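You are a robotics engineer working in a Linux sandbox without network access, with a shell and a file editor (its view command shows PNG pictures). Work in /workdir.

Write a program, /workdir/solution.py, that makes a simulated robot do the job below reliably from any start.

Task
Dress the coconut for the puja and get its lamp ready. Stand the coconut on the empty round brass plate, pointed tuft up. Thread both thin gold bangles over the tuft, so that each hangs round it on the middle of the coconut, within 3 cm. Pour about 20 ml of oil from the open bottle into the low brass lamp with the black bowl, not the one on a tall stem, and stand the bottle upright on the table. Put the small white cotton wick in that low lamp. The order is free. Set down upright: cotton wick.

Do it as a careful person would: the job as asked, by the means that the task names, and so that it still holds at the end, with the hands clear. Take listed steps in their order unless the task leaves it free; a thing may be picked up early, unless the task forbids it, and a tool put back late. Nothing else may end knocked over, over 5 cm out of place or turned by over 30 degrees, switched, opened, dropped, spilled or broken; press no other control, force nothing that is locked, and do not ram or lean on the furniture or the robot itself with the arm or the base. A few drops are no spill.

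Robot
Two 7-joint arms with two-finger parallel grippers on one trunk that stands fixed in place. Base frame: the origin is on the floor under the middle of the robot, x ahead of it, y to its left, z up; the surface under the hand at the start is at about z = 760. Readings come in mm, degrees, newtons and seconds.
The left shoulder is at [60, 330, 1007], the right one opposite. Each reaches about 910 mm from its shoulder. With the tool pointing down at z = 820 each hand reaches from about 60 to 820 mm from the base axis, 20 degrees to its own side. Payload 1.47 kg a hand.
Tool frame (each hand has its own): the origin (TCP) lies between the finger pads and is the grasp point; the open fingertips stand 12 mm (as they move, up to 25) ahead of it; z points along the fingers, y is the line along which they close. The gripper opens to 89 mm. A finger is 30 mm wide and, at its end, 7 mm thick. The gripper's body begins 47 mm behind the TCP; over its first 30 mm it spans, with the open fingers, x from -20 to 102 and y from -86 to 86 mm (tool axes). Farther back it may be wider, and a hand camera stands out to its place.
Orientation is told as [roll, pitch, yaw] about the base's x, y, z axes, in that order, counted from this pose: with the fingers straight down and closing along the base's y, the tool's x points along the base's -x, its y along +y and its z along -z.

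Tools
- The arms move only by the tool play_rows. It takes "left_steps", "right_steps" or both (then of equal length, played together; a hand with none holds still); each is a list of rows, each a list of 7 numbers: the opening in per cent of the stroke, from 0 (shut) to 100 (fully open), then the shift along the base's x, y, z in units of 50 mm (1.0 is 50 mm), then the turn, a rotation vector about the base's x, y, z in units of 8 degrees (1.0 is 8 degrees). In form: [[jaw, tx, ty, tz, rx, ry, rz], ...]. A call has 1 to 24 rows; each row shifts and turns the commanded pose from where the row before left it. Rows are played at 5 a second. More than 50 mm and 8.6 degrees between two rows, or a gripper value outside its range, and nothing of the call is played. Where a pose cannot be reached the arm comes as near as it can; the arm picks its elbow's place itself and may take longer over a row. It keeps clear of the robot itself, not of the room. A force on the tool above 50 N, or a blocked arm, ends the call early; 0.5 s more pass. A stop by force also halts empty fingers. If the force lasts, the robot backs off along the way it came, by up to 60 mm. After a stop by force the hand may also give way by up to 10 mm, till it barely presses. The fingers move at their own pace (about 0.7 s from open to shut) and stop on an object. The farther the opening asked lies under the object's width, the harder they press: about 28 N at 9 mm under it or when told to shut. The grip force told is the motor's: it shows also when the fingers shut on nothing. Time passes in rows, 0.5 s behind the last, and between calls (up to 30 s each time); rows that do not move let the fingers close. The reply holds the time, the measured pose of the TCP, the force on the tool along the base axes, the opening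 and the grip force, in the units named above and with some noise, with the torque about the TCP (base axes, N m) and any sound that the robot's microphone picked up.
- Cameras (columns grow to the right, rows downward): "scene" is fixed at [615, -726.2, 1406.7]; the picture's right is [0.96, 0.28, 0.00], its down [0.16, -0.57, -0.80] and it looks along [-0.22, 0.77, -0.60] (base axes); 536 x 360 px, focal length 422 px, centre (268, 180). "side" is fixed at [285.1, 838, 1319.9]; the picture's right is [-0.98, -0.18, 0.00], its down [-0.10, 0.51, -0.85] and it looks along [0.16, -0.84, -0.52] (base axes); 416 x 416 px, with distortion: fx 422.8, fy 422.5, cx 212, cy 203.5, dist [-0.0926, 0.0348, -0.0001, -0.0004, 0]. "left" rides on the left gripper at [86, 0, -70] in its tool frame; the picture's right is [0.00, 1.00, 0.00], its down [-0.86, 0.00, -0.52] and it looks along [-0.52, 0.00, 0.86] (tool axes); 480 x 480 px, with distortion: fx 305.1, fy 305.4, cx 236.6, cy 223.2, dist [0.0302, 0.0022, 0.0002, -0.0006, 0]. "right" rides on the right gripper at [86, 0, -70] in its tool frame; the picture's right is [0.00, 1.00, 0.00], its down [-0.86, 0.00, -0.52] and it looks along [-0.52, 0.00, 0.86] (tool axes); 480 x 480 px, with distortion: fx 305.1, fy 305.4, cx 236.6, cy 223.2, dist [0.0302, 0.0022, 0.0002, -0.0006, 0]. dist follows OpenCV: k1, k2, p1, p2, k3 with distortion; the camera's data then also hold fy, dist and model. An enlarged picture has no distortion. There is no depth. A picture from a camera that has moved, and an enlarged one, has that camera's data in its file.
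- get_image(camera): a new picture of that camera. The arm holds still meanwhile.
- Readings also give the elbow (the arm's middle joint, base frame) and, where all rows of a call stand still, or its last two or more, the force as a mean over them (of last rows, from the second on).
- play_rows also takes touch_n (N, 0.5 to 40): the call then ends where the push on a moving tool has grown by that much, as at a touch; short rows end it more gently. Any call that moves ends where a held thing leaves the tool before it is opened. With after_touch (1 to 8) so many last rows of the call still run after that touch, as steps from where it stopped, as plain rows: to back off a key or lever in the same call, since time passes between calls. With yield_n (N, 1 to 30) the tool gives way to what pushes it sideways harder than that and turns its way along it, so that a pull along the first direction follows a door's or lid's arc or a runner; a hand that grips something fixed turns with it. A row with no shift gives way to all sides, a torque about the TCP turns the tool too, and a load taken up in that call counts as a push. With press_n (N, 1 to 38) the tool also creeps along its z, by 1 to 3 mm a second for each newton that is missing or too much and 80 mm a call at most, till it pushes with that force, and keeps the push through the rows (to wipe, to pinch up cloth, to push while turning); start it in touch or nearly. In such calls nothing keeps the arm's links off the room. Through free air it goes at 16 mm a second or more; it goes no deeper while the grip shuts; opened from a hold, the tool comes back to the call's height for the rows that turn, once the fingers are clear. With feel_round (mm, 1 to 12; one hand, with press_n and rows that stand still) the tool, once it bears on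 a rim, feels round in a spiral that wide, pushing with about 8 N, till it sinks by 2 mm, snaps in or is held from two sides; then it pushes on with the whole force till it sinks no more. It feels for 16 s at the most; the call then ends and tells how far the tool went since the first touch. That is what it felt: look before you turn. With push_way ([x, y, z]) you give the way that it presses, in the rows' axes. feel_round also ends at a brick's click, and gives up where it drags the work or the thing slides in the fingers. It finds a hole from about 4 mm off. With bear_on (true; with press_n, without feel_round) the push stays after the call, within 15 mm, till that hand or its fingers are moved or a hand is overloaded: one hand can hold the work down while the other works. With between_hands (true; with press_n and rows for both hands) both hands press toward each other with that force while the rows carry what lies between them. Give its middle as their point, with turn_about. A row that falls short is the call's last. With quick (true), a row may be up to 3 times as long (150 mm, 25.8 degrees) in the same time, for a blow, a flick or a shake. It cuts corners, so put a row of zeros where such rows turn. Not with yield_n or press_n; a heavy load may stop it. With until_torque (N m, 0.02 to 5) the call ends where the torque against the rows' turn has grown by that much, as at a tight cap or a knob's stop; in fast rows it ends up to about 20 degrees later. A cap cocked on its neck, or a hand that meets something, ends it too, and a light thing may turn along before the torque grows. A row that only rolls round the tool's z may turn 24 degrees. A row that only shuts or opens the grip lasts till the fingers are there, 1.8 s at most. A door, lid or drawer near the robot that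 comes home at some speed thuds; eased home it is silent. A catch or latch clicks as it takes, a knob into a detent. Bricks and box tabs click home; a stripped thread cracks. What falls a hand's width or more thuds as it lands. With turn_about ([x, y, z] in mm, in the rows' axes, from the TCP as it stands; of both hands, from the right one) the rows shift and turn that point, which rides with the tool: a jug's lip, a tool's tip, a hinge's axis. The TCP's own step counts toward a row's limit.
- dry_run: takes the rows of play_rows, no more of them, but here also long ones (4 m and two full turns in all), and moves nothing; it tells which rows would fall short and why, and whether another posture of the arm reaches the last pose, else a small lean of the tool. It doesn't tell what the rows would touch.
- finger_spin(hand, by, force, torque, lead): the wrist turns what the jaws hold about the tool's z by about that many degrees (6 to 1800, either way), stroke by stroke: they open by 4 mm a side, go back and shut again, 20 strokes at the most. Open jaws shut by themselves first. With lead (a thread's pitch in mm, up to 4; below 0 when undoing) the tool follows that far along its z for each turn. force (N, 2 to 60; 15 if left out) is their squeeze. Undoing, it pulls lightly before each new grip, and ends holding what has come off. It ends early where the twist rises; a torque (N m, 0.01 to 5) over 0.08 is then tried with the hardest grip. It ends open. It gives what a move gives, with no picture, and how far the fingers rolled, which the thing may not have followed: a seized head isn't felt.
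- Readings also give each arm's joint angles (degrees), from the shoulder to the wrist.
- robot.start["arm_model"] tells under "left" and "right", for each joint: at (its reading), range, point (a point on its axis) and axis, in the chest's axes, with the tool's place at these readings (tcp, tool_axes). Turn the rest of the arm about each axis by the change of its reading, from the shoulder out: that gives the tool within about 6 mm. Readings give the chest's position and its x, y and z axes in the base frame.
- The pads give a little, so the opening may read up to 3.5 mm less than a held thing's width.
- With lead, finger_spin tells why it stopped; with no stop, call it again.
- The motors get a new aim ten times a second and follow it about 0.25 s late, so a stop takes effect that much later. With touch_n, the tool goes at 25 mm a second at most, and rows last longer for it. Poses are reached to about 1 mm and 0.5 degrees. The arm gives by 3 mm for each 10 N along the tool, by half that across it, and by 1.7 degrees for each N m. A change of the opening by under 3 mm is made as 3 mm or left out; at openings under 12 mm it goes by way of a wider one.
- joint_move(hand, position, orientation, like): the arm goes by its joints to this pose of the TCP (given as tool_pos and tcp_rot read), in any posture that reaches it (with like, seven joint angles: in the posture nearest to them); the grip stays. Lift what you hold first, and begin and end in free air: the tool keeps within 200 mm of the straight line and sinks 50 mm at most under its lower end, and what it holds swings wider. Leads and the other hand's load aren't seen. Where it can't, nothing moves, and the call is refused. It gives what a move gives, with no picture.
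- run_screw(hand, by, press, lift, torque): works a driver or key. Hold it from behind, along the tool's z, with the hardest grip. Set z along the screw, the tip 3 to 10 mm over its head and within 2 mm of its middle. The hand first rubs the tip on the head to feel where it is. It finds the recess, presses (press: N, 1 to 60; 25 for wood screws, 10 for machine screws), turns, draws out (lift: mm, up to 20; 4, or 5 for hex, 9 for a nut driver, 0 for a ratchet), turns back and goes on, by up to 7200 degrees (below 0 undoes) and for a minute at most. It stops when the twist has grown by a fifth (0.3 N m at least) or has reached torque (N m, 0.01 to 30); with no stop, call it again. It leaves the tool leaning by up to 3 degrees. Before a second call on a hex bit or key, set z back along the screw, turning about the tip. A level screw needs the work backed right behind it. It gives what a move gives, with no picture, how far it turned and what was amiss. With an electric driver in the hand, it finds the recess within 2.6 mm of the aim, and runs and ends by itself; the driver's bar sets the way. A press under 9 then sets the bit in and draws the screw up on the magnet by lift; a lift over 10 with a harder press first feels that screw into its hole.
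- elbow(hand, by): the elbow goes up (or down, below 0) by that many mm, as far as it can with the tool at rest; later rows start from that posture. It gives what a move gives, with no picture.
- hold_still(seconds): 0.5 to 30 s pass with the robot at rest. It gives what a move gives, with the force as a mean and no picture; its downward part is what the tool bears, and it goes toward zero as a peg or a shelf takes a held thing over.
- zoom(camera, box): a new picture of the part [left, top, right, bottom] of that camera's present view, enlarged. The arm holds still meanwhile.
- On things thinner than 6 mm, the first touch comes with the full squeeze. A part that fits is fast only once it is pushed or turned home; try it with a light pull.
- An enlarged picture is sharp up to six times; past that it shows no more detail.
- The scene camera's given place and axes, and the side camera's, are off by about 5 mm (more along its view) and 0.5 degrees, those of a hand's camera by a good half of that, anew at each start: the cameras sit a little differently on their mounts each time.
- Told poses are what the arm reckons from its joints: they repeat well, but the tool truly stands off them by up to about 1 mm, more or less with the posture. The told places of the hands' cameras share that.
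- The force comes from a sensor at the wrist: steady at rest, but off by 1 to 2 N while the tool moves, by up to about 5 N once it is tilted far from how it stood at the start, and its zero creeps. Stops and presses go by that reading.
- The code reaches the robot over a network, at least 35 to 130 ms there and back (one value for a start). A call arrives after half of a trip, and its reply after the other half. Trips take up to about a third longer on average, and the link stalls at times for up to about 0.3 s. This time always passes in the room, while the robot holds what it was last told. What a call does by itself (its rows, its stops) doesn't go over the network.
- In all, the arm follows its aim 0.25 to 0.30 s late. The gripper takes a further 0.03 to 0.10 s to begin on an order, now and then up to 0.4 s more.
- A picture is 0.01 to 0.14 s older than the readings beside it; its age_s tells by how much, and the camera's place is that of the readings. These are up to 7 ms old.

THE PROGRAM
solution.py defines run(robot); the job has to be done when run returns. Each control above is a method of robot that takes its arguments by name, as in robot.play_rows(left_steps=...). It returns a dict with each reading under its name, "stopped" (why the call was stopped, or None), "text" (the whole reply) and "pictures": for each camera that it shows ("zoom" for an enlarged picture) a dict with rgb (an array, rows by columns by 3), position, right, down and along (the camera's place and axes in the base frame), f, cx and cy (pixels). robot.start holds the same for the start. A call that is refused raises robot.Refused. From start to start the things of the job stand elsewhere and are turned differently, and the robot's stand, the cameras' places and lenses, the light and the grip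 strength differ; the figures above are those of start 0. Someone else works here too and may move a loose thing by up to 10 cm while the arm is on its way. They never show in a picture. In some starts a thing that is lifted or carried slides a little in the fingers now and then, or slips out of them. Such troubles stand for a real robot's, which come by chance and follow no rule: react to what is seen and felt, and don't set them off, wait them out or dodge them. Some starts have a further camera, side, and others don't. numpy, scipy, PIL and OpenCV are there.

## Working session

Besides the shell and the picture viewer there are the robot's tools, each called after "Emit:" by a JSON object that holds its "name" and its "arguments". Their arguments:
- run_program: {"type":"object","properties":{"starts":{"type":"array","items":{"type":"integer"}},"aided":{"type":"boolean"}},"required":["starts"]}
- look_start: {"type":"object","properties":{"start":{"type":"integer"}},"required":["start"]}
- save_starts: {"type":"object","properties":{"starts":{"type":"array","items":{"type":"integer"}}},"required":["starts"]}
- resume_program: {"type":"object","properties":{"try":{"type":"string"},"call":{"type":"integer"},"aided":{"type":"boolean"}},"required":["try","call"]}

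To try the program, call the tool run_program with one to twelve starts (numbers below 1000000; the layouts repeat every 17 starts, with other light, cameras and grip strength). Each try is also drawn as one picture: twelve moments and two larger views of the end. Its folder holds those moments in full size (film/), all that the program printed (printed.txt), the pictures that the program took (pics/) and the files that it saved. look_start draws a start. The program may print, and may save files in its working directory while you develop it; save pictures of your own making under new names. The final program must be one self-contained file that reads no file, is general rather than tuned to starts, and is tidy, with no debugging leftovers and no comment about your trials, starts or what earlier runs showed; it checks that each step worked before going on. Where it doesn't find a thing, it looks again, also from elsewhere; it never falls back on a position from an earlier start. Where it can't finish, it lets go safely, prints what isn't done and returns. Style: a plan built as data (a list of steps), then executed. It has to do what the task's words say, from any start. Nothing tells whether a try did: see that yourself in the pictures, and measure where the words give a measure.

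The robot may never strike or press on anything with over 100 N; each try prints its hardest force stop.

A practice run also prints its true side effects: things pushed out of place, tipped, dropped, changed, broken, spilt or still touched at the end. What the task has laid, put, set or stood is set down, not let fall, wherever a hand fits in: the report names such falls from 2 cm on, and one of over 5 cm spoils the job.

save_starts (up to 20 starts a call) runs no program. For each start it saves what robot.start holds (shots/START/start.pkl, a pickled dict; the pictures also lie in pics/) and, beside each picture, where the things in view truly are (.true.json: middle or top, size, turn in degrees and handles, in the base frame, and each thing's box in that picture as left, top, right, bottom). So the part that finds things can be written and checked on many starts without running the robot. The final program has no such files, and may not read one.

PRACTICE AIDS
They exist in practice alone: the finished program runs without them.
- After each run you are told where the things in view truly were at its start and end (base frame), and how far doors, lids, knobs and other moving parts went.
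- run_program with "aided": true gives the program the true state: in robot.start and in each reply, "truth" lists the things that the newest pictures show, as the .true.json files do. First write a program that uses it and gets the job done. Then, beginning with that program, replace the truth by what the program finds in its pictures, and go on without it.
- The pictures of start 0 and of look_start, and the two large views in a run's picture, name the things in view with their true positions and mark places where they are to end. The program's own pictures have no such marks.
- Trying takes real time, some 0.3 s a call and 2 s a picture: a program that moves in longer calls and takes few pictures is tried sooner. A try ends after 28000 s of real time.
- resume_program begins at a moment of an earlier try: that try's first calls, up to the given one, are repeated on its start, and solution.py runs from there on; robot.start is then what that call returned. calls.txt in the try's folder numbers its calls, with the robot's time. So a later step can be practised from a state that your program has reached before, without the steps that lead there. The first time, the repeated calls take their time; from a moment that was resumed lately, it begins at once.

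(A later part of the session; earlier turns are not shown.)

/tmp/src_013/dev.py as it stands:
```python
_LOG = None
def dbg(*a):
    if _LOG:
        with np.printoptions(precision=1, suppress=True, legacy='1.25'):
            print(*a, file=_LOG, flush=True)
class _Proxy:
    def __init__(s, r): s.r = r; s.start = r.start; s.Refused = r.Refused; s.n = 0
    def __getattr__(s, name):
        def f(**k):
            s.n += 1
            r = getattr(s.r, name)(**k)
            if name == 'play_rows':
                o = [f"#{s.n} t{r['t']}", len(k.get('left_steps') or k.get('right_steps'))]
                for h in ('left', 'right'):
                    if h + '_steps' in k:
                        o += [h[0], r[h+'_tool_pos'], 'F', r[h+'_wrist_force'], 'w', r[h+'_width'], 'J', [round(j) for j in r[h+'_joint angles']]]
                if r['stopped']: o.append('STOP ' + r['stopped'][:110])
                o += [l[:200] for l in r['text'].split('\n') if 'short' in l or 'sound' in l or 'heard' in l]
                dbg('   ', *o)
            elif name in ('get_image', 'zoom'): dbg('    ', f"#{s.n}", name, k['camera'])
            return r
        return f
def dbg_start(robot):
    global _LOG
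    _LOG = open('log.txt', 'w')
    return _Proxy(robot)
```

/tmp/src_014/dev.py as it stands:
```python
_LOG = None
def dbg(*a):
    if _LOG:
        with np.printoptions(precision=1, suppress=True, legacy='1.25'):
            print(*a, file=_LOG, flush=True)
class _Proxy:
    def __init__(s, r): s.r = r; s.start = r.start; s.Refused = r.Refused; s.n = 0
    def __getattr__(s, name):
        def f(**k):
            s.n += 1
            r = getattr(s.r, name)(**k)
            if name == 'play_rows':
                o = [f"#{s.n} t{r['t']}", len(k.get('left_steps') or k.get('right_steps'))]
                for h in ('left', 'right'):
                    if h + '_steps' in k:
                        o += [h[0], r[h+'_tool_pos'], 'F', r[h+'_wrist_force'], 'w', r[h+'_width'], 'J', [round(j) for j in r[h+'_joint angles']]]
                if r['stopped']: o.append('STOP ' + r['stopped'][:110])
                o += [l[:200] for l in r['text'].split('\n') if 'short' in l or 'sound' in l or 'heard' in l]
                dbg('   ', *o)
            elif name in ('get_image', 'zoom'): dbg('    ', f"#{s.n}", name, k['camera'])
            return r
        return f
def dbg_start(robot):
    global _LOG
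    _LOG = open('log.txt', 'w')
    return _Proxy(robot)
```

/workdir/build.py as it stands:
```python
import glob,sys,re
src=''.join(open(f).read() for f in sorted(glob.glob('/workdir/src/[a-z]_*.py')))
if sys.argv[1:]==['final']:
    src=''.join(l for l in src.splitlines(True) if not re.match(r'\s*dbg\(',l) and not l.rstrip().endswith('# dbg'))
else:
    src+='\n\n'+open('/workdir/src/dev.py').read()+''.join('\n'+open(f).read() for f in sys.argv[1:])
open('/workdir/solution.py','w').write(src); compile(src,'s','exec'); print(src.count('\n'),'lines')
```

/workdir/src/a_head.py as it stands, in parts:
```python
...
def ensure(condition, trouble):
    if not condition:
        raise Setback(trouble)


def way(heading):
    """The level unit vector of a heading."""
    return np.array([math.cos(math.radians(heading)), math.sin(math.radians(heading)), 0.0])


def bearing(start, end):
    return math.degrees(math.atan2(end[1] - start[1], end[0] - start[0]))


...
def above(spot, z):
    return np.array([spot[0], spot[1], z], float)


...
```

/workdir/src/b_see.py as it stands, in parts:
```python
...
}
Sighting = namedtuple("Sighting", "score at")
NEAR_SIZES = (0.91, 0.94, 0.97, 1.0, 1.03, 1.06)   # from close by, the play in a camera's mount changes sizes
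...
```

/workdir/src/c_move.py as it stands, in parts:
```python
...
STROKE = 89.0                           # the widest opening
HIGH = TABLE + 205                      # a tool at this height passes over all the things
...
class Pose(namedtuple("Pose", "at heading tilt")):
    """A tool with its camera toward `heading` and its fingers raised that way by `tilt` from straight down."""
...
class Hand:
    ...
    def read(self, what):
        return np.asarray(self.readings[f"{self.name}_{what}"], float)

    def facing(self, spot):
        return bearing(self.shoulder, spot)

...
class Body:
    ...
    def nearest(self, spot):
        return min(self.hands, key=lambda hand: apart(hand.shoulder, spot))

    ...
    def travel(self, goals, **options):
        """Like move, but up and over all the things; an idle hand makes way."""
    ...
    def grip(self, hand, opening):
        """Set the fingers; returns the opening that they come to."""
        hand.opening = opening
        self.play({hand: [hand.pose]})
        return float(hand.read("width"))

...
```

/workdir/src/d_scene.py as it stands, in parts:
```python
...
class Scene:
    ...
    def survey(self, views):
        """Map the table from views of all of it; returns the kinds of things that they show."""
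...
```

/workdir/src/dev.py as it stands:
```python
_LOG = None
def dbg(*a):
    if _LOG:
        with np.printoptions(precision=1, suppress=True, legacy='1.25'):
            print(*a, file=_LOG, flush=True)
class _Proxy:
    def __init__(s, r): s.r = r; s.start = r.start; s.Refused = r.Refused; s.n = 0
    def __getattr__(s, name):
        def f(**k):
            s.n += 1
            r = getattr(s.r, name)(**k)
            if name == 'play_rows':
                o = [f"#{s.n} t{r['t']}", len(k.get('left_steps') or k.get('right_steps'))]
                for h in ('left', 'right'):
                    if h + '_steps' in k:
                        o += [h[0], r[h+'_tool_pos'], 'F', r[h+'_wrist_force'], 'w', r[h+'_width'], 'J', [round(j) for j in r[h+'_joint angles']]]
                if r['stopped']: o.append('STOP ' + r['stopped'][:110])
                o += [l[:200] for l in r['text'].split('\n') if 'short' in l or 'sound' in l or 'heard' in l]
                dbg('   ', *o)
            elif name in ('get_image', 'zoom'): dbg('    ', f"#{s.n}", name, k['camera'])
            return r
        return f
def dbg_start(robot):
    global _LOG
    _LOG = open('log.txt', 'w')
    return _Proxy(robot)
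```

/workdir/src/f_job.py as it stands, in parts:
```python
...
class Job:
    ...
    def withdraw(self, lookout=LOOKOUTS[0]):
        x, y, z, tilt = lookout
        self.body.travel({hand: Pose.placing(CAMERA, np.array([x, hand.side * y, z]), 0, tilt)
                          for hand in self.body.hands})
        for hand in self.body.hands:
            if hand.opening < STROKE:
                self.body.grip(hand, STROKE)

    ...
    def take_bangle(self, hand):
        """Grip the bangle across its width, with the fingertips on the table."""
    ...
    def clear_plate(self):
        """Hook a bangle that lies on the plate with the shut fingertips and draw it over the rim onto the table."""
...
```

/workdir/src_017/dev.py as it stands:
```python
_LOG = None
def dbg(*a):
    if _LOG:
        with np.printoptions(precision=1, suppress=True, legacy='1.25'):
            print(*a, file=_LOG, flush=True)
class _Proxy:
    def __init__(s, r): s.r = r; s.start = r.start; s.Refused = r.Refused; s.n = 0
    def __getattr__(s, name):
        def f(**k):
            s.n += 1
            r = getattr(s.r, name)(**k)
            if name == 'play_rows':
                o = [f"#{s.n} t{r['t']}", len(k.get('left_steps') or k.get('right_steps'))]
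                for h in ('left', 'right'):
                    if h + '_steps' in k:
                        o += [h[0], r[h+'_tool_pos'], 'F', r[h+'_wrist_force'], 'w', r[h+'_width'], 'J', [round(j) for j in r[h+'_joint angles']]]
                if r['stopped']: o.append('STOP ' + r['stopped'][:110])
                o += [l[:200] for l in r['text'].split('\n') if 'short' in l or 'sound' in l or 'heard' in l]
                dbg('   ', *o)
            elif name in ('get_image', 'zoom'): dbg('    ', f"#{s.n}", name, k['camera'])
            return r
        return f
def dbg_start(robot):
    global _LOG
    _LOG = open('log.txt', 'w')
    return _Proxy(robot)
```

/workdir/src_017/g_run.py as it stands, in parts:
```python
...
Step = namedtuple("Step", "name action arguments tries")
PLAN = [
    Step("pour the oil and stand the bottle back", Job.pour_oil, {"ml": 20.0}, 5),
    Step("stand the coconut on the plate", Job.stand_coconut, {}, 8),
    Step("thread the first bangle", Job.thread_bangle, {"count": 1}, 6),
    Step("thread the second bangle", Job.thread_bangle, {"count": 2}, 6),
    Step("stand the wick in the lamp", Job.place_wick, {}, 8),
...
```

View /tmp/o.png

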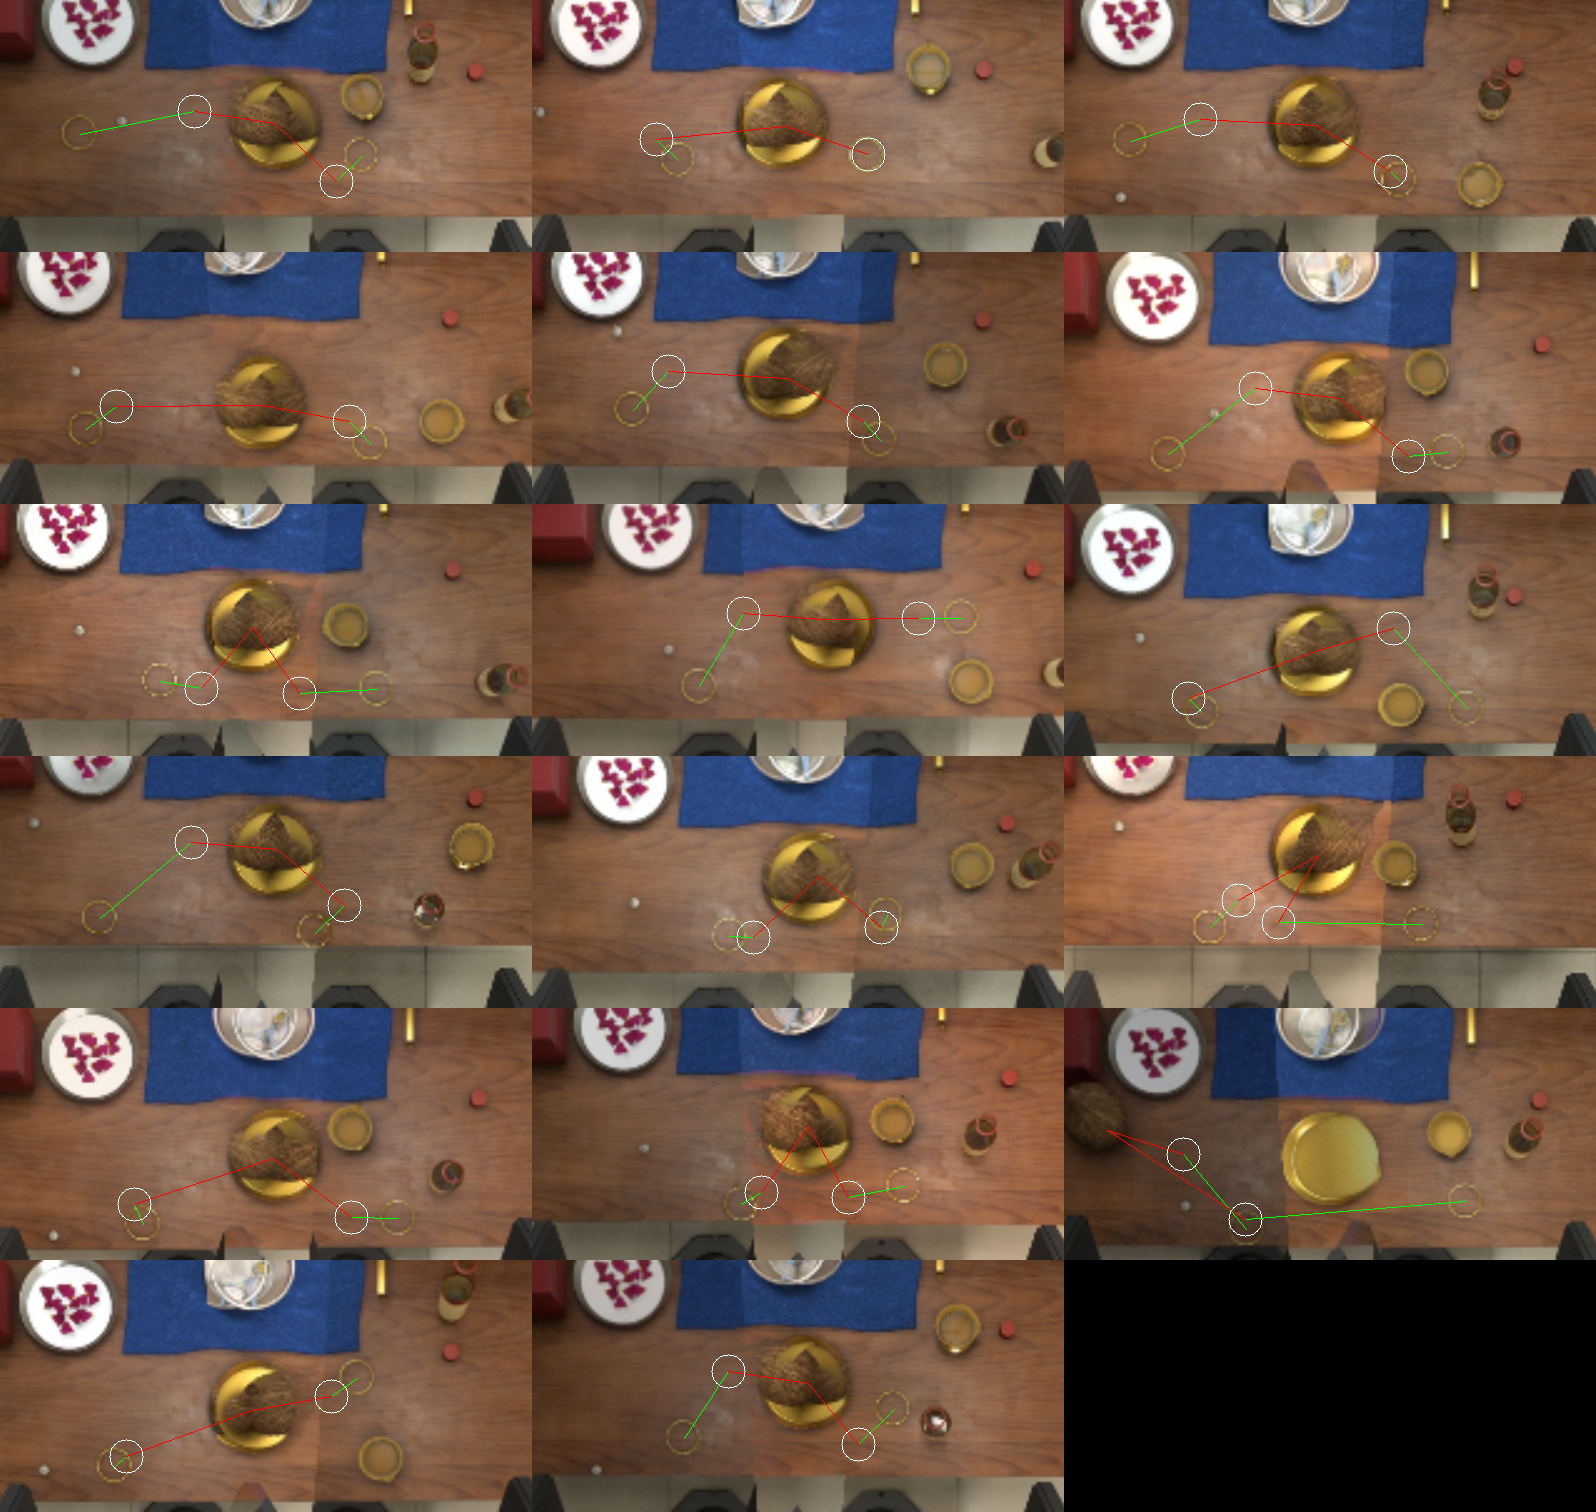

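```bash
cd /workdir; cat > hooks/drop.py <<'E'
def _truth(job, tag):
    r = job.body.robot.r.get_image(camera='scene'); 
    try:
        dbg('TRUTH', tag, [(t.get('name'), t.get('middle') or t.get('top'), t.get('turn')) for t in r['truth'] if 'bangle' in str(t.get('name')) or 'coconut' in str(t.get('name')) or 'flower plate' in str(t.get('name'))])
    except Exception as e:
        dbg('TRUTH?', e, str(r.get('truth'))[:600])
def _drop(job, d, turn):
    job.survey("coconut", "plate")
    if not job.scene.things["bangle"]:
        job.clear_plate()
        _truth(job, 'cleared')
        job.survey("coconut", "bangle")
    hand = job.body.nearest(job.scene["bangle"])
    c = job.scene["coconut"]; b = job.scene["bangle"]
    try:
        job.take_bangle(hand)
        ensure(62 < hand.read("width") < 72, 'not held')
        job.body.travel({hand: Pose(above(c + d * way(bearing(c, b) + hand.side * turn), HIGH), hand.facing(c), 0)}, speed=35)
    finally:
        job.body.grip(hand, STROKE)
    job.withdraw()
    _truth(job, f'dropped {d} {turn}')
PLAN[:] = PLAN[1:3] + [Step('drop', _drop, {'d': d, 'turn': t}, 3) for d, t in ((95, 0), (70, -40), (50, 10))] + PLAN[3:4] + PLAN[5:]
E
python3 - <<'E'
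import json,glob
print(open(glob.glob('/workdir/shots/*/pics/*scene*.true.json')[0]).read()[:700])
E
python3 build.py hooks/drop.py
```

```text
{"time_s": 0.0, "things": [{"name": "coconut", "centre": [560.0, 274.0, 838.0], "size": [108.0, 105.0, 156.0], "yaw": -3.0, "tilt": 0, "foot_top_z": [760.0, 916.0], "box": [412, 196, 466, 260]}, {"name": "brass flower plate", "centre": [485.0, 7.0, 769.0], "size": [180.0, 177.0, 18.0], "yaw": 33.0, "tilt": 0, "foot_top_z": [760.0, 778.0], "box": [272, 213, 351, 271]}, {"name": "gold bangle", "centre": [433.0, 361.0, 762.0], "size": [70.0, 70.0, 6.0], "yaw": 129.0, "tilt": 0, "foot_top_z": [759.0, 765.0], "box": [426, 198, 445, 210]}, {"name": "gold bangle", "centre": [408.0, -211.0, 762.0], "size": [70.0, 70.0, 6.0], "yaw": 148.0, "tilt": 0, "foot_top_z": [759.0, 765.0], "box": [200, 224, 22
1176 lines
```

```bash
cd /workdir; python3 - <<'E'
s=open('hooks/drop.py').read()
i=s.index('def _drop')
s='''def _truth(job, tag):
    job.withdraw()
    for cam in ('left', 'right'):
        r = job.body.robot.get_image(camera=cam)
        t = r.get('truth')
        try:
            t = t['things'] if isinstance(t, dict) else t
            dbg('TRUTH', tag, cam, [(x['name'][-6:], x['centre'], x['tilt']) for x in t if any(k in x['name'] for k in ('bangle', 'coconut', 'flower plate'))])
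        except Exception as e:
            dbg('TRUTH?', e, str(t)[:600])
'''+s[i:]
open('hooks/drop.py','w').write(s)
E
python3 build.py hooks/drop.py
```

```text
1180 lines
```

Emit:
{"name": "run_program", "arguments": {"starts": [103,110,44,62,46,47,48], "aided": true}}

```text
start 103: the program ran to its end; ended at 478 s after 309 calls; force stops 0; side effects: bangle was dropped, not set down; picture: runs/018_start103/film.png
truly, at the start (base frame, mm): coconut middle [580.0, 383.0, 838.0], turned 89.0 degrees; brass flower plate middle [545.0, 30.0, 769.0], turned -90.0 degrees; gold bangle middle [473.0, 240.0, 762.0], turned -89.0 degrees; gold bangle middle [487.0, -137.0, 762.0], turned 12.0 degrees; lamp oil bottle middle [481.0, -489.0, 834.0], turned 22.0 degrees; low brass lamp middle [647.0, -263.0, 781.0], turned 90.0 degrees; puja table top [770.0, 50.0, 760.0], turned -90.0 degrees; cotton wick middle [569.0, 515.0, 774.0], turned -169.0 degrees; kubera lamp top [641.0, -263.0, 782.0], turned 90.0 degrees; cash box lock middle [702.0, 605.0, 826.0], turned to 0.0 degrees (shut 0.0, open 90.0)
truly, at the end (base frame, mm): coconut middle [546.0, 29.0, 842.0], turned 89.0 degrees; brass flower plate middle [545.0, 30.0, 769.0], turned -90.0 degrees; gold bangle middle [544.0, 33.0, 879.0], turned -97.0 degrees; gold bangle middle [548.0, 28.0, 874.0], turned 23.0 degrees; lamp oil bottle middle [481.0, -489.0, 834.0], turned 22.0 degrees; low brass lamp middle [647.0, -263.0, 781.0], turned 90.0 degrees; puja table top [770.0, 50.0, 760.0], turned -90.0 degrees; cotton wick middle [569.0, 515.0, 774.0], turned -169.0 degrees; kubera lamp top [641.0, -263.0, 782.0], turned 90.0 degrees
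truly, parts that move: cash box lock turns from 0 (shut) to 90 (open) degrees: 0 at the start, 0 to 0 on the way, 0 at the end; rubber key tag turns from 0 (shut) to 100 (open) degrees: -0 at the start, -0.1 to -0 on the way, 0 at the end; large split ring turns from 0 (shut) to 110 (open) degrees: -0 at the start, -0 to -0 on the way, -0 at the end; medallion turns from 0 (shut) to 100 (open) degrees: 0 at the start, 0 to 0.1 on the way, 0.1 at the end; cash box lid turns from 0 (shut) to 105 (open) degrees: -0 at the start, -0 to -0 on the way, -0 at the end
drop: could not find the bangle
thread the second bangle: could not find the bangle
thread the second bangle: the fingers did not close on the bangle
thread the second bangle: the fingers did not close on the bangle
All steps are done.

start 110: the program ran to its end; ended at 351 s after 246 calls; force stops 0; side effects: bangle was dropped, not set down; picture: runs/018_start110/film.png
truly, at the start (base frame, mm): coconut middle [530.0, 200.0, 838.0], turned -90.0 degrees; brass flower plate middle [495.0, 30.0, 769.0], turned -90.0 degrees; gold bangle middle [375.0, 254.0, 762.0], turned 126.0 degrees; gold bangle middle [382.0, -275.0, 762.0], turned -59.0 degrees; lamp oil bottle middle [576.0, -306.0, 834.0], turned -74.0 degrees; low brass lamp middle [389.0, -161.0, 781.0], turned 7.0 degrees; puja table top [720.0, 50.0, 760.0], turned -90.0 degrees; cotton wick middle [520.0, 377.0, 774.0], turned 144.0 degrees; kubera lamp top [388.0, -155.0, 782.0], turned 7.0 degrees; oil bottle cap middle [600.0, -370.0, 767.0], turned -90.0 degrees; rose petal middle [677.0, 360.0, 766.0], turned 96.0 degrees; rose petal middle [649.0, 397.0, 766.0], turned 66.0 degrees; rubber key tag middle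 [711.0, 47.0, 783.0], turned to -0.0 degrees (shut 0.0, open 100.0); rose petal middle [673.0, 385.0, 766.0], turned -100.0 degrees; rose petal middle [704.0, 351.0, 766.0], turned -33.0 degrees; large split ring middle [726.0, 32.0, 769.0], turned to -0.0 degrees (shut 0.0, open 110.0)
truly, at the end (base frame, mm): coconut middle [496.0, 33.0, 842.0], turned -90.0 degrees; brass flower plate middle [495.0, 30.0, 769.0], turned -90.0 degrees; gold bangle middle [498.0, 33.0, 874.0], turned 99.0 degrees; gold bangle middle [493.0, 27.0, 879.0], turned 177.0 degrees; lamp oil bottle middle [576.0, -306.0, 834.0], turned -74.0 degrees; low brass lamp middle [389.0, -161.0, 781.0], turned 7.0 degrees; puja table top [720.0, 50.0, 760.0], turned -90.0 degrees; cotton wick middle [520.0, 377.0, 774.0], turned 144.0 degrees; kubera lamp top [388.0, -155.0, 782.0], turned 7.0 degrees; oil bottle cap middle [600.0, -370.0, 767.0], turned -90.0 degrees
truly, parts that move: rubber key tag turns from 0 (shut) to 100 (open) degrees: -0 at the start, -0 to -0 on the way, -0 at the end; large split ring turns from 0 (shut) to 110 (open) degrees: -0 at the start, -0 to -0 on the way, -0 at the end; medallion turns from 0 (shut) to 100 (open) degrees: 0 at the start, 0 to 0 on the way, 0 at the end; cash box lock turns from 0 (shut) to 90 (open) degrees: 0 at the start, 0 to 0 on the way, 0 at the end; cash box lid turns from 0 (shut) to 105 (open) degrees: -0 at the start, -0 to -0 on the way, -0 at the end
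drop: could not find the bangle
drop: the bangle is not where it was
drop: the bangle is not where it was
All steps are done.

start 44: the program ran to its end; ended at 496 s after 355 calls; force stops 0; side effects: coconut tipped; picture: runs/018_start44/film.png
truly, at the start (base frame, mm): coconut middle [571.0, 185.0, 838.0], turned 4.0 degrees; brass flower plate middle [545.0, -20.0, 769.0], turned -90.0 degrees; gold bangle middle [435.0, 140.0, 762.0], turned 30.0 degrees; gold bangle middle [473.0, -179.0, 762.0], turned 19.0 degrees; lamp oil bottle middle [541.0, -448.0, 834.0], turned -106.0 degrees; low brass lamp middle [561.0, -342.0, 781.0], turned 151.0 degrees; puja table top [770.0, 0.0, 760.0], turned -90.0 degrees; cotton wick middle [499.0, 328.0, 774.0], turned 13.0 degrees; kubera lamp top [558.0, -347.0, 782.0], turned 151.0 degrees; rose petal middle [699.0, 347.0, 766.0], turned 66.0 degrees
truly, at the end (base frame, mm): coconut middle [597.0, -70.0, 826.0], turned 12.0 degrees; brass flower plate middle [544.0, -19.0, 769.0], turned -91.0 degrees; gold bangle middle [487.0, 89.0, 762.0], turned 27.0 degrees; gold bangle middle [624.0, -108.0, 832.0], turned 37.0 degrees; lamp oil bottle middle [541.0, -448.0, 834.0], turned -106.0 degrees; low brass lamp middle [561.0, -342.0, 781.0], turned 151.0 degrees; puja table top [770.0, 0.0, 760.0], turned -90.0 degrees; cotton wick middle [499.0, 328.0, 774.0], turned 13.0 degrees; kubera lamp top [558.0, -347.0, 782.0], turned 151.0 degrees
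truly, parts that move: rubber key tag turns from 0 (shut) to 100 (open) degrees: -0 at the start, -0 to -0 on the way, -0 at the end; large split ring turns from 0 (shut) to 110 (open) degrees: -0 at the start, -0 to -0 on the way, -0 at the end; medallion turns from 0 (shut) to 100 (open) degrees: 0 at the start, 0 to 0 on the way, 0 at the end; cash box lock turns from 0 (shut) to 90 (open) degrees: 0 at the start, 0 to 0 on the way, 0 at the end; cash box lid turns from 0 (shut) to 105 (open) degrees: -0 at the start, -0 to -0 on the way, -0 at the end
drop: stopped in row 12 (right hand): the force on the tool changed by as much as was asked; the commanded pose now lies on the row's line, as far along as the tool got
drop: could not find the bangle
drop: could not find the bangle
drop: could not find the bangle
drop: could not find the bangle
drop: could not find the bangle
thread the second bangle: could not find the bangle
thread the second bangle: could not find the bangle
thread the second bangle: could not find the bangle
thread the second bangle: could not find the bangle
thread the second bangle: the coconut is not upright
thread the second bangle: the coconut is not upright
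see that the coconut is still on the plate: the coconut is not upright
see that the coconut is still on the plate: the coconut is not upright
see that the coconut is still on the plate: the coconut is not upright
Not done: drop; drop; thread the second bangle; see that the coconut is still on the plate

start 62: the program ran to its end; ended at 360 s after 235 calls; force stops 0; side effects: bangle was dropped, not set down; picture: runs/018_start62/film.png
truly, at the start (base frame, mm): coconut middle [581.0, 327.0, 838.0], turned 166.0 degrees; brass flower plate middle [595.0, 30.0, 769.0], turned -90.0 degrees; gold bangle middle [447.0, 241.0, 762.0], turned 25.0 degrees; gold bangle middle [456.0, -187.0, 762.0], turned -52.0 degrees; lamp oil bottle middle [622.0, -279.0, 834.0], turned 44.0 degrees; low brass lamp middle [562.0, -141.0, 781.0], turned -173.0 degrees; puja table top [820.0, 50.0, 760.0], turned -90.0 degrees; cotton wick middle [646.0, 421.0, 774.0], turned -119.0 degrees; kubera lamp top [563.0, -147.0, 782.0], turned -173.0 degrees
truly, at the end (base frame, mm): coconut middle [598.0, 30.0, 842.0], turned 166.0 degrees; brass flower plate middle [595.0, 30.0, 769.0], turned -90.0 degrees; gold bangle middle [599.0, 33.0, 878.0], turned -177.0 degrees; gold bangle middle [599.0, 29.0, 874.0], turned -60.0 degrees; lamp oil bottle middle [622.0, -279.0, 834.0], turned 44.0 degrees; low brass lamp middle [562.0, -141.0, 781.0], turned -173.0 degrees; puja table top [820.0, 50.0, 760.0], turned -90.0 degrees; cotton wick middle [646.0, 421.0, 774.0], turned -119.0 degrees; kubera lamp top [563.0, -147.0, 782.0], turned -173.0 degrees
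truly, parts that move: rubber key tag turns from 0 (shut) to 100 (open) degrees: -0 at the start, -0 to -0 on the way, -0 at the end; large split ring turns from 0 (shut) to 110 (open) degrees: -0 at the start, -0 to -0 on the way, -0 at the end; medallion turns from 0 (shut) to 100 (open) degrees: 0 at the start, 0 to 0 on the way, 0 at the end; cash box lock turns from 0 (shut) to 90 (open) degrees: 0 at the start, 0 to 0 on the way, 0 at the end; cash box lid turns from 0 (shut) to 105 (open) degrees: -0 at the start, -0 to -0 on the way, -0 at the end
drop: stopped in row 5 (left hand): the held thing left the tool; the commanded pose is now the measured one
All steps are done.

start 46: the program ran to its end; ended at 398 s after 253 calls; force stops 0; side effects: none; picture: runs/018_start46/film.png
truly, at the start (base frame, mm): coconut middle [492.0, 145.0, 838.0], turned -12.0 degrees; brass flower plate middle [495.0, -20.0, 769.0], turned -90.0 degrees; gold bangle middle [363.0, 244.0, 762.0], turned 9.0 degrees; gold bangle middle [370.0, -262.0, 762.0], turned -7.0 degrees; lamp oil bottle middle [439.0, -348.0, 834.0], turned 136.0 degrees; low brass lamp middle [540.0, -179.0, 781.0], turned 66.0 degrees; puja table top [720.0, 0.0, 760.0], turned -90.0 degrees; cotton wick middle [339.0, 419.0, 774.0], turned -162.0 degrees; kubera lamp top [535.0, -177.0, 782.0], turned 66.0 degrees; oil bottle cap middle [600.0, -420.0, 767.0], turned -90.0 degrees
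truly, at the end (base frame, mm): coconut middle [491.0, -6.0, 842.0], turned -16.0 degrees; brass flower plate middle [492.0, -14.0, 769.0], turned -90.0 degrees; gold bangle middle [491.0, -2.0, 877.0], turned 146.0 degrees; gold bangle middle [491.0, -7.0, 873.0], turned 19.0 degrees; lamp oil bottle middle [439.0, -348.0, 834.0], turned 136.0 degrees; low brass lamp middle [540.0, -179.0, 781.0], turned 66.0 degrees; puja table top [720.0, 0.0, 760.0], turned -90.0 degrees; cotton wick middle [339.0, 419.0, 774.0], turned -162.0 degrees; kubera lamp top [535.0, -177.0, 782.0], turned 66.0 degrees
truly, parts that move: rubber key tag turns from 0 (shut) to 100 (open) degrees: -0 at the start, -0 to -0 on the way, -0 at the end; large split ring turns from 0 (shut) to 110 (open) degrees: -0 at the start, -0 to -0 on the way, -0 at the end; medallion turns from 0 (shut) to 100 (open) degrees: 0 at the start, 0 to 0 on the way, 0 at the end; cash box lock turns from 0 (shut) to 90 (open) degrees: 0 at the start, 0 to 0 on the way, 0 at the end; cash box lid turns from 0 (shut) to 105 (open) degrees: -0 at the start, -0 to -0 on the way, -0 at the end; locker door turns from 0 (shut) to 120 (open) degrees: 0 at the start, 0 to 0 on the way, 0 at the end
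drop: could not find the bangle
drop: the fingers did not reach the table
drop: the fingers did not reach the table
drop: the fingers did not reach the table
Not done: drop

start 47: the program ran to its end; ended at 473 s after 326 calls; force stops 0; side effects: bangle was dropped, not set down; picture: runs/018_start47/film.png
truly, at the start (base frame, mm): coconut middle [580.0, 150.0, 838.0], turned -90.0 degrees; brass flower plate middle [545.0, -20.0, 769.0], turned -90.0 degrees; gold bangle middle [395.0, 114.0, 762.0], turned -146.0 degrees; gold bangle middle [440.0, -212.0, 762.0], turned -42.0 degrees; lamp oil bottle middle [510.0, -372.0, 834.0], turned 174.0 degrees; low brass lamp middle [562.0, -199.0, 781.0], turned 65.0 degrees; puja table top [770.0, 0.0, 760.0], turned -90.0 degrees; cotton wick middle [505.0, 306.0, 774.0], turned -20.0 degrees; kubera lamp top [557.0, -196.0, 782.0], turned 65.0 degrees
truly, at the end (base frame, mm): coconut middle [544.0, -18.0, 842.0], turned -93.0 degrees; brass flower plate middle [545.0, -20.0, 769.0], turned -90.0 degrees; gold bangle middle [646.0, 80.0, 793.0], turned 11.0 degrees; gold bangle middle [545.0, -17.0, 873.0], turned -27.0 degrees; lamp oil bottle middle [510.0, -372.0, 834.0], turned 174.0 degrees; low brass lamp middle [562.0, -199.0, 781.0], turned 65.0 degrees; puja table top [770.0, 0.0, 760.0], turned -90.0 degrees; cotton wick middle [505.0, 306.0, 774.0], turned -20.0 degrees; kubera lamp top [557.0, -196.0, 782.0], turned 65.0 degrees
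truly, parts that move: rubber key tag turns from 0 (shut) to 100 (open) degrees: -0 at the start, -0.1 to -0 on the way, 0 at the end; large split ring turns from 0 (shut) to 110 (open) degrees: -0 at the start, -0 to -0 on the way, -0 at the end; medallion turns from 0 (shut) to 100 (open) degrees: 0 at the start, 0 to 0 on the way, 0 at the end; cash box lock turns from 0 (shut) to 90 (open) degrees: 0 at the start, 0 to 0 on the way, 0 at the end; cash box lid turns from 0 (shut) to 105 (open) degrees: -0 at the start, -0 to -0 on the way, -0 at the end
drop: stopped in row 8 (left hand): the held thing left the tool; the commanded pose is now the measured one
drop: stopped in row 8 (left hand): the held thing left the tool; the commanded pose is now the measured one
drop: stopped in row 4 (left hand): the held thing left the tool; the commanded pose is now the measured one
thread the second bangle: could not find the bangle
thread the second bangle: could not find the bangle
thread the second bangle: could not find the bangle
thread the second bangle: could not find the bangle
thread the second bangle: could not find the bangle
thread the second bangle: could not find the bangle
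Not done: drop; thread the second bangle

start 48: the program ran to its end; ended at 494 s after 371 calls; force stops 0; side effects: bangle was dropped, not set down; picture: runs/018_start48/film.png
truly, at the start (base frame, mm): coconut middle [528.0, 364.0, 838.0], turned 90.0 degrees; brass flower plate middle [487.0, -9.0, 769.0], turned 180.0 degrees; gold bangle middle [346.0, 172.0, 762.0], turned 40.0 degrees; gold bangle middle [404.0, -273.0, 762.0], turned -125.0 degrees; lamp oil bottle middle [509.0, -377.0, 834.0], turned 79.0 degrees; low brass lamp middle [523.0, -246.0, 781.0], turned -83.0 degrees; puja table top [720.0, 0.0, 760.0], turned -90.0 degrees; cotton wick middle [390.0, 291.0, 774.0], turned 8.0 degrees; kubera lamp top [529.0, -245.0, 782.0], turned -83.0 degrees; rose petal middle [649.0, 347.0, 766.0], turned 66.0 degrees; rose petal middle [677.0, 310.0, 766.0], turned 96.0 degrees; rose petal middle [673.0, 335.0, 766.0], turned -100.0 degrees; rose petal middle [671.0, 369.0, 766.0], turned -108.0 degrees; rose petal middle [704.0, 301.0, 766.0], turned -33.0 degrees; rose petal middle [702.0, 336.0, 766.0], turned -172.0 degrees; rose petal middle [710.0, 317.0, 766.0], turned 142.0 degrees
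truly, at the end (base frame, mm): coconut middle [486.0, -6.0, 842.0], turned 92.0 degrees; brass flower plate middle [487.0, -9.0, 769.0], turned 180.0 degrees; gold bangle middle [486.0, -3.0, 874.0], turned 31.0 degrees; gold bangle middle [453.0, -92.0, 775.0], turned -95.0 degrees; lamp oil bottle middle [509.0, -377.0, 834.0], turned 79.0 degrees; low brass lamp middle [523.0, -246.0, 781.0], turned -83.0 degrees; puja table top [720.0, 0.0, 760.0], turned -90.0 degrees; cotton wick middle [390.0, 291.0, 774.0], turned 8.0 degrees; kubera lamp top [529.0, -245.0, 782.0], turned -83.0 degrees
truly, parts that move: rubber key tag turns from 0 (shut) to 100 (open) degrees: -0 at the start, -0 to -0 on the way, -0 at the end; large split ring turns from 0 (shut) to 110 (open) degrees: -0 at the start, -0 to -0 on the way, -0 at the end; medallion turns from 0 (shut) to 100 (open) degrees: 0 at the start, 0 to 0 on the way, 0 at the end; cash box lock turns from 0 (shut) to 90 (open) degrees: 0 at the start, 0 to 0 on the way, 0 at the end; cash box lid turns from 0 (shut) to 105 (open) degrees: -0 at the start, -0 to -0 on the way, -0 at the end; locker door turns from 0 (shut) to 120 (open) degrees: 0 at the start, 0 to 0 on the way, 0 at the end
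stand the coconut on the plate: the coconut is not where it was
drop: could not find the bangle
drop: could not find the bangle
drop: could not find the bangle
drop: could not find the bangle
drop: could not find the bangle
drop: could not find the bangle
thread the second bangle: could not find the bangle
thread the second bangle: could not find the bangle
thread the second bangle: could not find the bangle
thread the second bangle: could not find the bangle
thread the second bangle: could not find the bangle
thread the second bangle: could not find the bangle
Not done: drop; drop; thread the second bangle
```

```bash
cd /workdir; for s in 103 110 44 62 46 47 48; do echo "== $s"; grep -E '^(TRUTH.* left|stray|hook|SETBACK|seat)' runs/018_start$s/log.txt | sed -E "s/\('oconut'[^)]*\), //; s/Sighting//g; s/array//g; s/\.0([],])/\1/g; s/(score=0\...)[0-9]*/\1/g; s/\(' plate'[^)]*\),? ?//; s/the commanded.*//" | uniq -c | cut -c4-190; done
```

```text
== 103
   1 seat [547.6  27.5 893.9]
   1 stray []
   1 TRUTH dropped 95 0 left [('bangle', [510, 117, 775], 23), ('bangle', [547, 27, 874], 7)]
   1 stray []
   1 TRUTH cleared left [('bangle', [510, 117, 775], 23), ('bangle', [547, 27, 874], 7)]
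   1 SETBACK drop could not find the bangle
   1 stray [(score=0.17, at=([509. , 126.5, 760. ]))]
   1 hook right Pose(at=([494.7, 136.7, 789.6]), heading=16.801409486351815, tilt=50) 1.97850818335179 0.0
   1 TRUTH cleared left [('bangle', [508, 137, 771], 17), ('bangle', [547, 27, 874], 7)]
   1 TRUTH dropped 70 -40 left [('bangle', [664, 174, 766], 180), ('bangle', [549, 28, 874], 8)]
   1 stray []
   1 TRUTH cleared left [('bangle', [664, 174, 766], 180), ('bangle', [549, 28, 874], 8)]
   1 TRUTH dropped 50 10 left [('bangle', [594, 109, 775], 23), ('bangle', [549, 28, 874], 8)]
   1 stray [(score=0.25, at=([594.5, 108. , 760. ]))]
   1 hook left Pose(at=([594.4, 125.6, 798.7]), heading=-37.275644314577626, tilt=50) 0.5786569186953322 0.0
   1 SETBACK thread the second bangle could not find the bangle
   1 stray [(score=0.25, at=([613., 117., 760.]))]
   1 hook left Pose(at=([614.5, 134.5, 789.6]), heading=-42.50414236027014, tilt=50) 1.0955755307491433 0.0
   2 SETBACK thread the second bangle the fingers did not close on the bangle
   1 seat [545.7  31.  897.2]
   1 stray []
== 110
   1 seat [499.1  31.9 892.9]
   1 stray []
   1 TRUTH dropped 95 0 left [('bangle', [498, 33, 874], 4), ('bangle', [457, -58, 774], 22)]
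   1 stray []
   1 TRUTH cleared left [('bangle', [498, 33, 874], 4), ('bangle', [457, -58, 774], 22)]
   1 SETBACK drop could not find the bangle
   1 stray [(score=0.17, at=([459.5, -56. , 760. ]))]
   1 hook right Pose(at=([462.3, -73.4, 793.9]), heading=151.7210508019973, tilt=50) 53.51727564913 14.09885164214328
   1 TRUTH cleared left [('bangle', [498, 33, 874], 4), ('bangle', [445, -70, 771], 17)]
   1 TRUTH dropped 70 -40 left [('bangle', [498, 33, 874], 4), ('bangle', [526, -73, 772], 18)]
   2 SETBACK drop the bangle is not where it was
   1 TRUTH dropped 50 10 left [('bangle', [498, 33, 874], 5), ('bangle', [548, -122, 762], 180)]
   1 stray []
== 44
   1 seat [549.4 -20.6 892.9]
   1 stray []
   1 TRUTH dropped 95 0 left [('bangle', [513, 30, 774], 14), ('bangle', [548, -21, 874], 4)]
   1 stray [(score=0.19, at=([515.5,  26.5, 760. ]))]
   1 hook right Pose(at=([498.6,  36.1, 807.6]), heading=12.855721950433008, tilt=50) 39.40522106526321 12.48427597414559
   1 SETBACK drop stopped in row 12 (right hand): the force on the tool changed by as much as was asked; 
   1 stray [(score=0.29, at=([510.5,  39.5, 760. ]))]
   1 hook right Pose(at=([494.8,  47.5, 807.6]), heading=25.25643716352927, tilt=50) 0.7260549000221396 0.0
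   1 TRUTH cleared left [('bangle', [493, 64, 774], 22), ('bangle', [624, -108, 832], 91)]
   1 SETBACK drop could not find the bangle
   1 stray []
   1 TRUTH cleared left [('bangle', [493, 64, 774], 22), ('bangle', [624, -108, 832], 91)]
   1 SETBACK drop could not find the bangle
   1 stray []
   1 TRUTH cleared left [('bangle', [493, 64, 774], 22), ('bangle', [624, -108, 832], 91)]
   1 SETBACK drop could not find the bangle
   1 stray []
   1 TRUTH cleared left [('bangle', [493, 64, 774], 22), ('bangle', [624, -108, 832], 91)]
   1 SETBACK drop could not find the bangle
   1 stray []
   1 TRUTH cleared left [('bangle', [493, 64, 774], 22), ('bangle', [624, -108, 832], 91)]
   1 SETBACK drop could not find the bangle
   1 stray []
   1 SETBACK thread the second bangle could not find the bangle
   1 stray []
   1 SETBACK thread the second bangle could not find the bangle
   1 stray []
   1 SETBACK thread the second bangle could not find the bangle
   1 stray []
   1 SETBACK thread the second bangle could not find the bangle
   1 stray [(score=0.17, at=([497.5,  57.5, 760. ]))]
   1 hook right Pose(at=([481.7,  65.2, 796.5]), heading=26.607502246248913, tilt=50) 0.5909483917501752 0.0
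   2 SETBACK thread the second bangle the coconut is not upright
   3 SETBACK see that the coconut is still on the plate the coconut is not upright
== 62
   1 stray []
   1 SETBACK drop stopped in row 5 (left hand): the held thing left the tool; 
   1 TRUTH dropped 95 0 left [('bangle', [546, 107, 775], 25), ('bangle', [600, 28, 874], 6)]
   1 stray [(score=0.21, at=([552. , 106.5, 760. ]))]
   1 hook right Pose(at=([535.2, 116.3, 801.6]), heading=12.421064762506944, tilt=50) 2.150141391634733 0.0
   1 TRUTH cleared left [('bangle', [543, 119, 773], 20), ('bangle', [600, 28, 874], 6)]
   1 TRUTH dropped 70 -40 left [('bangle', [628, 222, 762], 180), ('bangle', [600, 28, 874], 6)]
   1 TRUTH dropped 50 10 left [('bangle', [572, 188, 762], 0), ('bangle', [600, 29, 874], 5)]
   1 seat [602.1  31.4 895.5]
   1 stray []
== 46
   1 seat [495.  -13.6 892.6]
   1 stray []
   1 TRUTH dropped 95 0 left [('bangle', [469, 40, 775], 16), ('bangle', [494, -14, 874], 4)]
   1 stray [(score=0.19, at=([469.5,  41. , 760. ]))]
   1 hook right Pose(at=([454.5,  53.4, 807.6]), heading=3.0851336728082828, tilt=50) 36.827107904574106 11.197066078251453
   1 TRUTH cleared left [('bangle', [450, 79, 773], 20), ('bangle', [492, -7, 874], 4)]
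   1 SETBACK drop could not find the bangle
   1 stray [(score=0.37, at=([452.,  77., 760.]))]
   1 hook right Pose(at=([436.8,  89.1, 789.6]), heading=4.253919724316589, tilt=50) 3.1867754680308424 0.0
   1 TRUTH cleared left [('bangle', [445, 87, 771], 18), ('bangle', [492, -7, 874], 4)]
   3 SETBACK drop the fingers did not reach the table
   1 TRUTH dropped 50 10 left [('bangle', [419, 105, 762], 180), ('bangle', [491, -7, 873], 2)]
   1 seat [490.6  -2.6 896.1]
   1 stray []
== 47
   1 seat [544.9 -16.6 891.1]
   1 stray []
   2 SETBACK drop stopped in row 8 (left hand): the held thing left the tool; 
   1 SETBACK drop stopped in row 4 (left hand): the held thing left the tool; 
   1 TRUTH dropped 70 -40 left [('bangle', [700, 116, 766], 0), ('bangle', [544, -18, 873], 0)]
   1 stray []
   1 TRUTH cleared left [('bangle', [700, 116, 766], 0), ('bangle', [544, -18, 873], 0)]
   1 TRUTH dropped 50 10 left [('bangle', [588, 32, 775], 163), ('bangle', [545, -17, 873], 3)]
   1 stray [(score=0.17, at=([589. ,  34.5, 760. ]))]
   1 hook left Pose(at=([595.2,  54.5, 807.6]), heading=-74.0531369460265, tilt=50) 11.784940174096214 2.6479915568408074
   1 SETBACK thread the second bangle could not find the bangle
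   1 stray []
   1 SETBACK thread the second bangle could not find the bangle
   1 stray []
   1 SETBACK thread the second bangle could not find the bangle
   1 stray []
   1 SETBACK thread the second bangle could not find the bangle
   1 stray []
   1 SETBACK thread the second bangle could not find the bangle
   1 stray []
   1 SETBACK thread the second bangle could not find the bangle
== 48
   1 SETBACK stand the coconut on the plate the coconut is not where it was
   1 seat [485.5  -2.8 893.3]
   1 stray []
   1 TRUTH dropped 95 0 left [('bangle', [486, -3, 874], 6), ('bangle', [453, -92, 775], 26)]
   1 stray []
   1 TRUTH cleared left [('bangle', [486, -3, 874], 6), ('bangle', [453, -92, 775], 26)]
   1 SETBACK drop could not find the bangle
   1 stray []
   1 TRUTH cleared left [('bangle', [486, -3, 874], 6), ('bangle', [453, -92, 775], 26)]
   1 SETBACK drop could not find the bangle
   1 stray []
   1 TRUTH cleared left [('bangle', [486, -3, 874], 6), ('bangle', [453, -92, 775], 26)]
   1 SETBACK drop could not find the bangle
   1 stray []
   1 TRUTH cleared left [('bangle', [486, -3, 874], 6), ('bangle', [453, -92, 775], 26)]
   1 SETBACK drop could not find the bangle
   1 stray []
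   1 TRUTH cleared left [('bangle', [486, -3, 874], 6), ('bangle', [453, -92, 775], 26)]
   1 SETBACK drop could not find the bangle
   1 stray []
   1 TRUTH cleared left [('bangle', [486, -3, 874], 6), ('bangle', [453, -92, 775], 26)]
   1 SETBACK drop could not find the bangle
   1 stray []
   1 SETBACK thread the second bangle could not find the bangle
   1 stray []
   1 SETBACK thread the second bangle could not find the bangle
   1 stray []
   1 SETBACK thread the second bangle could not find the bangle
   1 stray []
   1 SETBACK thread the second bangle could not find the bangle
   1 stray []
   1 SETBACK thread the second bangle could not find the bangle
   1 stray []
   1 SETBACK thread the second bangle could not find the bangle
```

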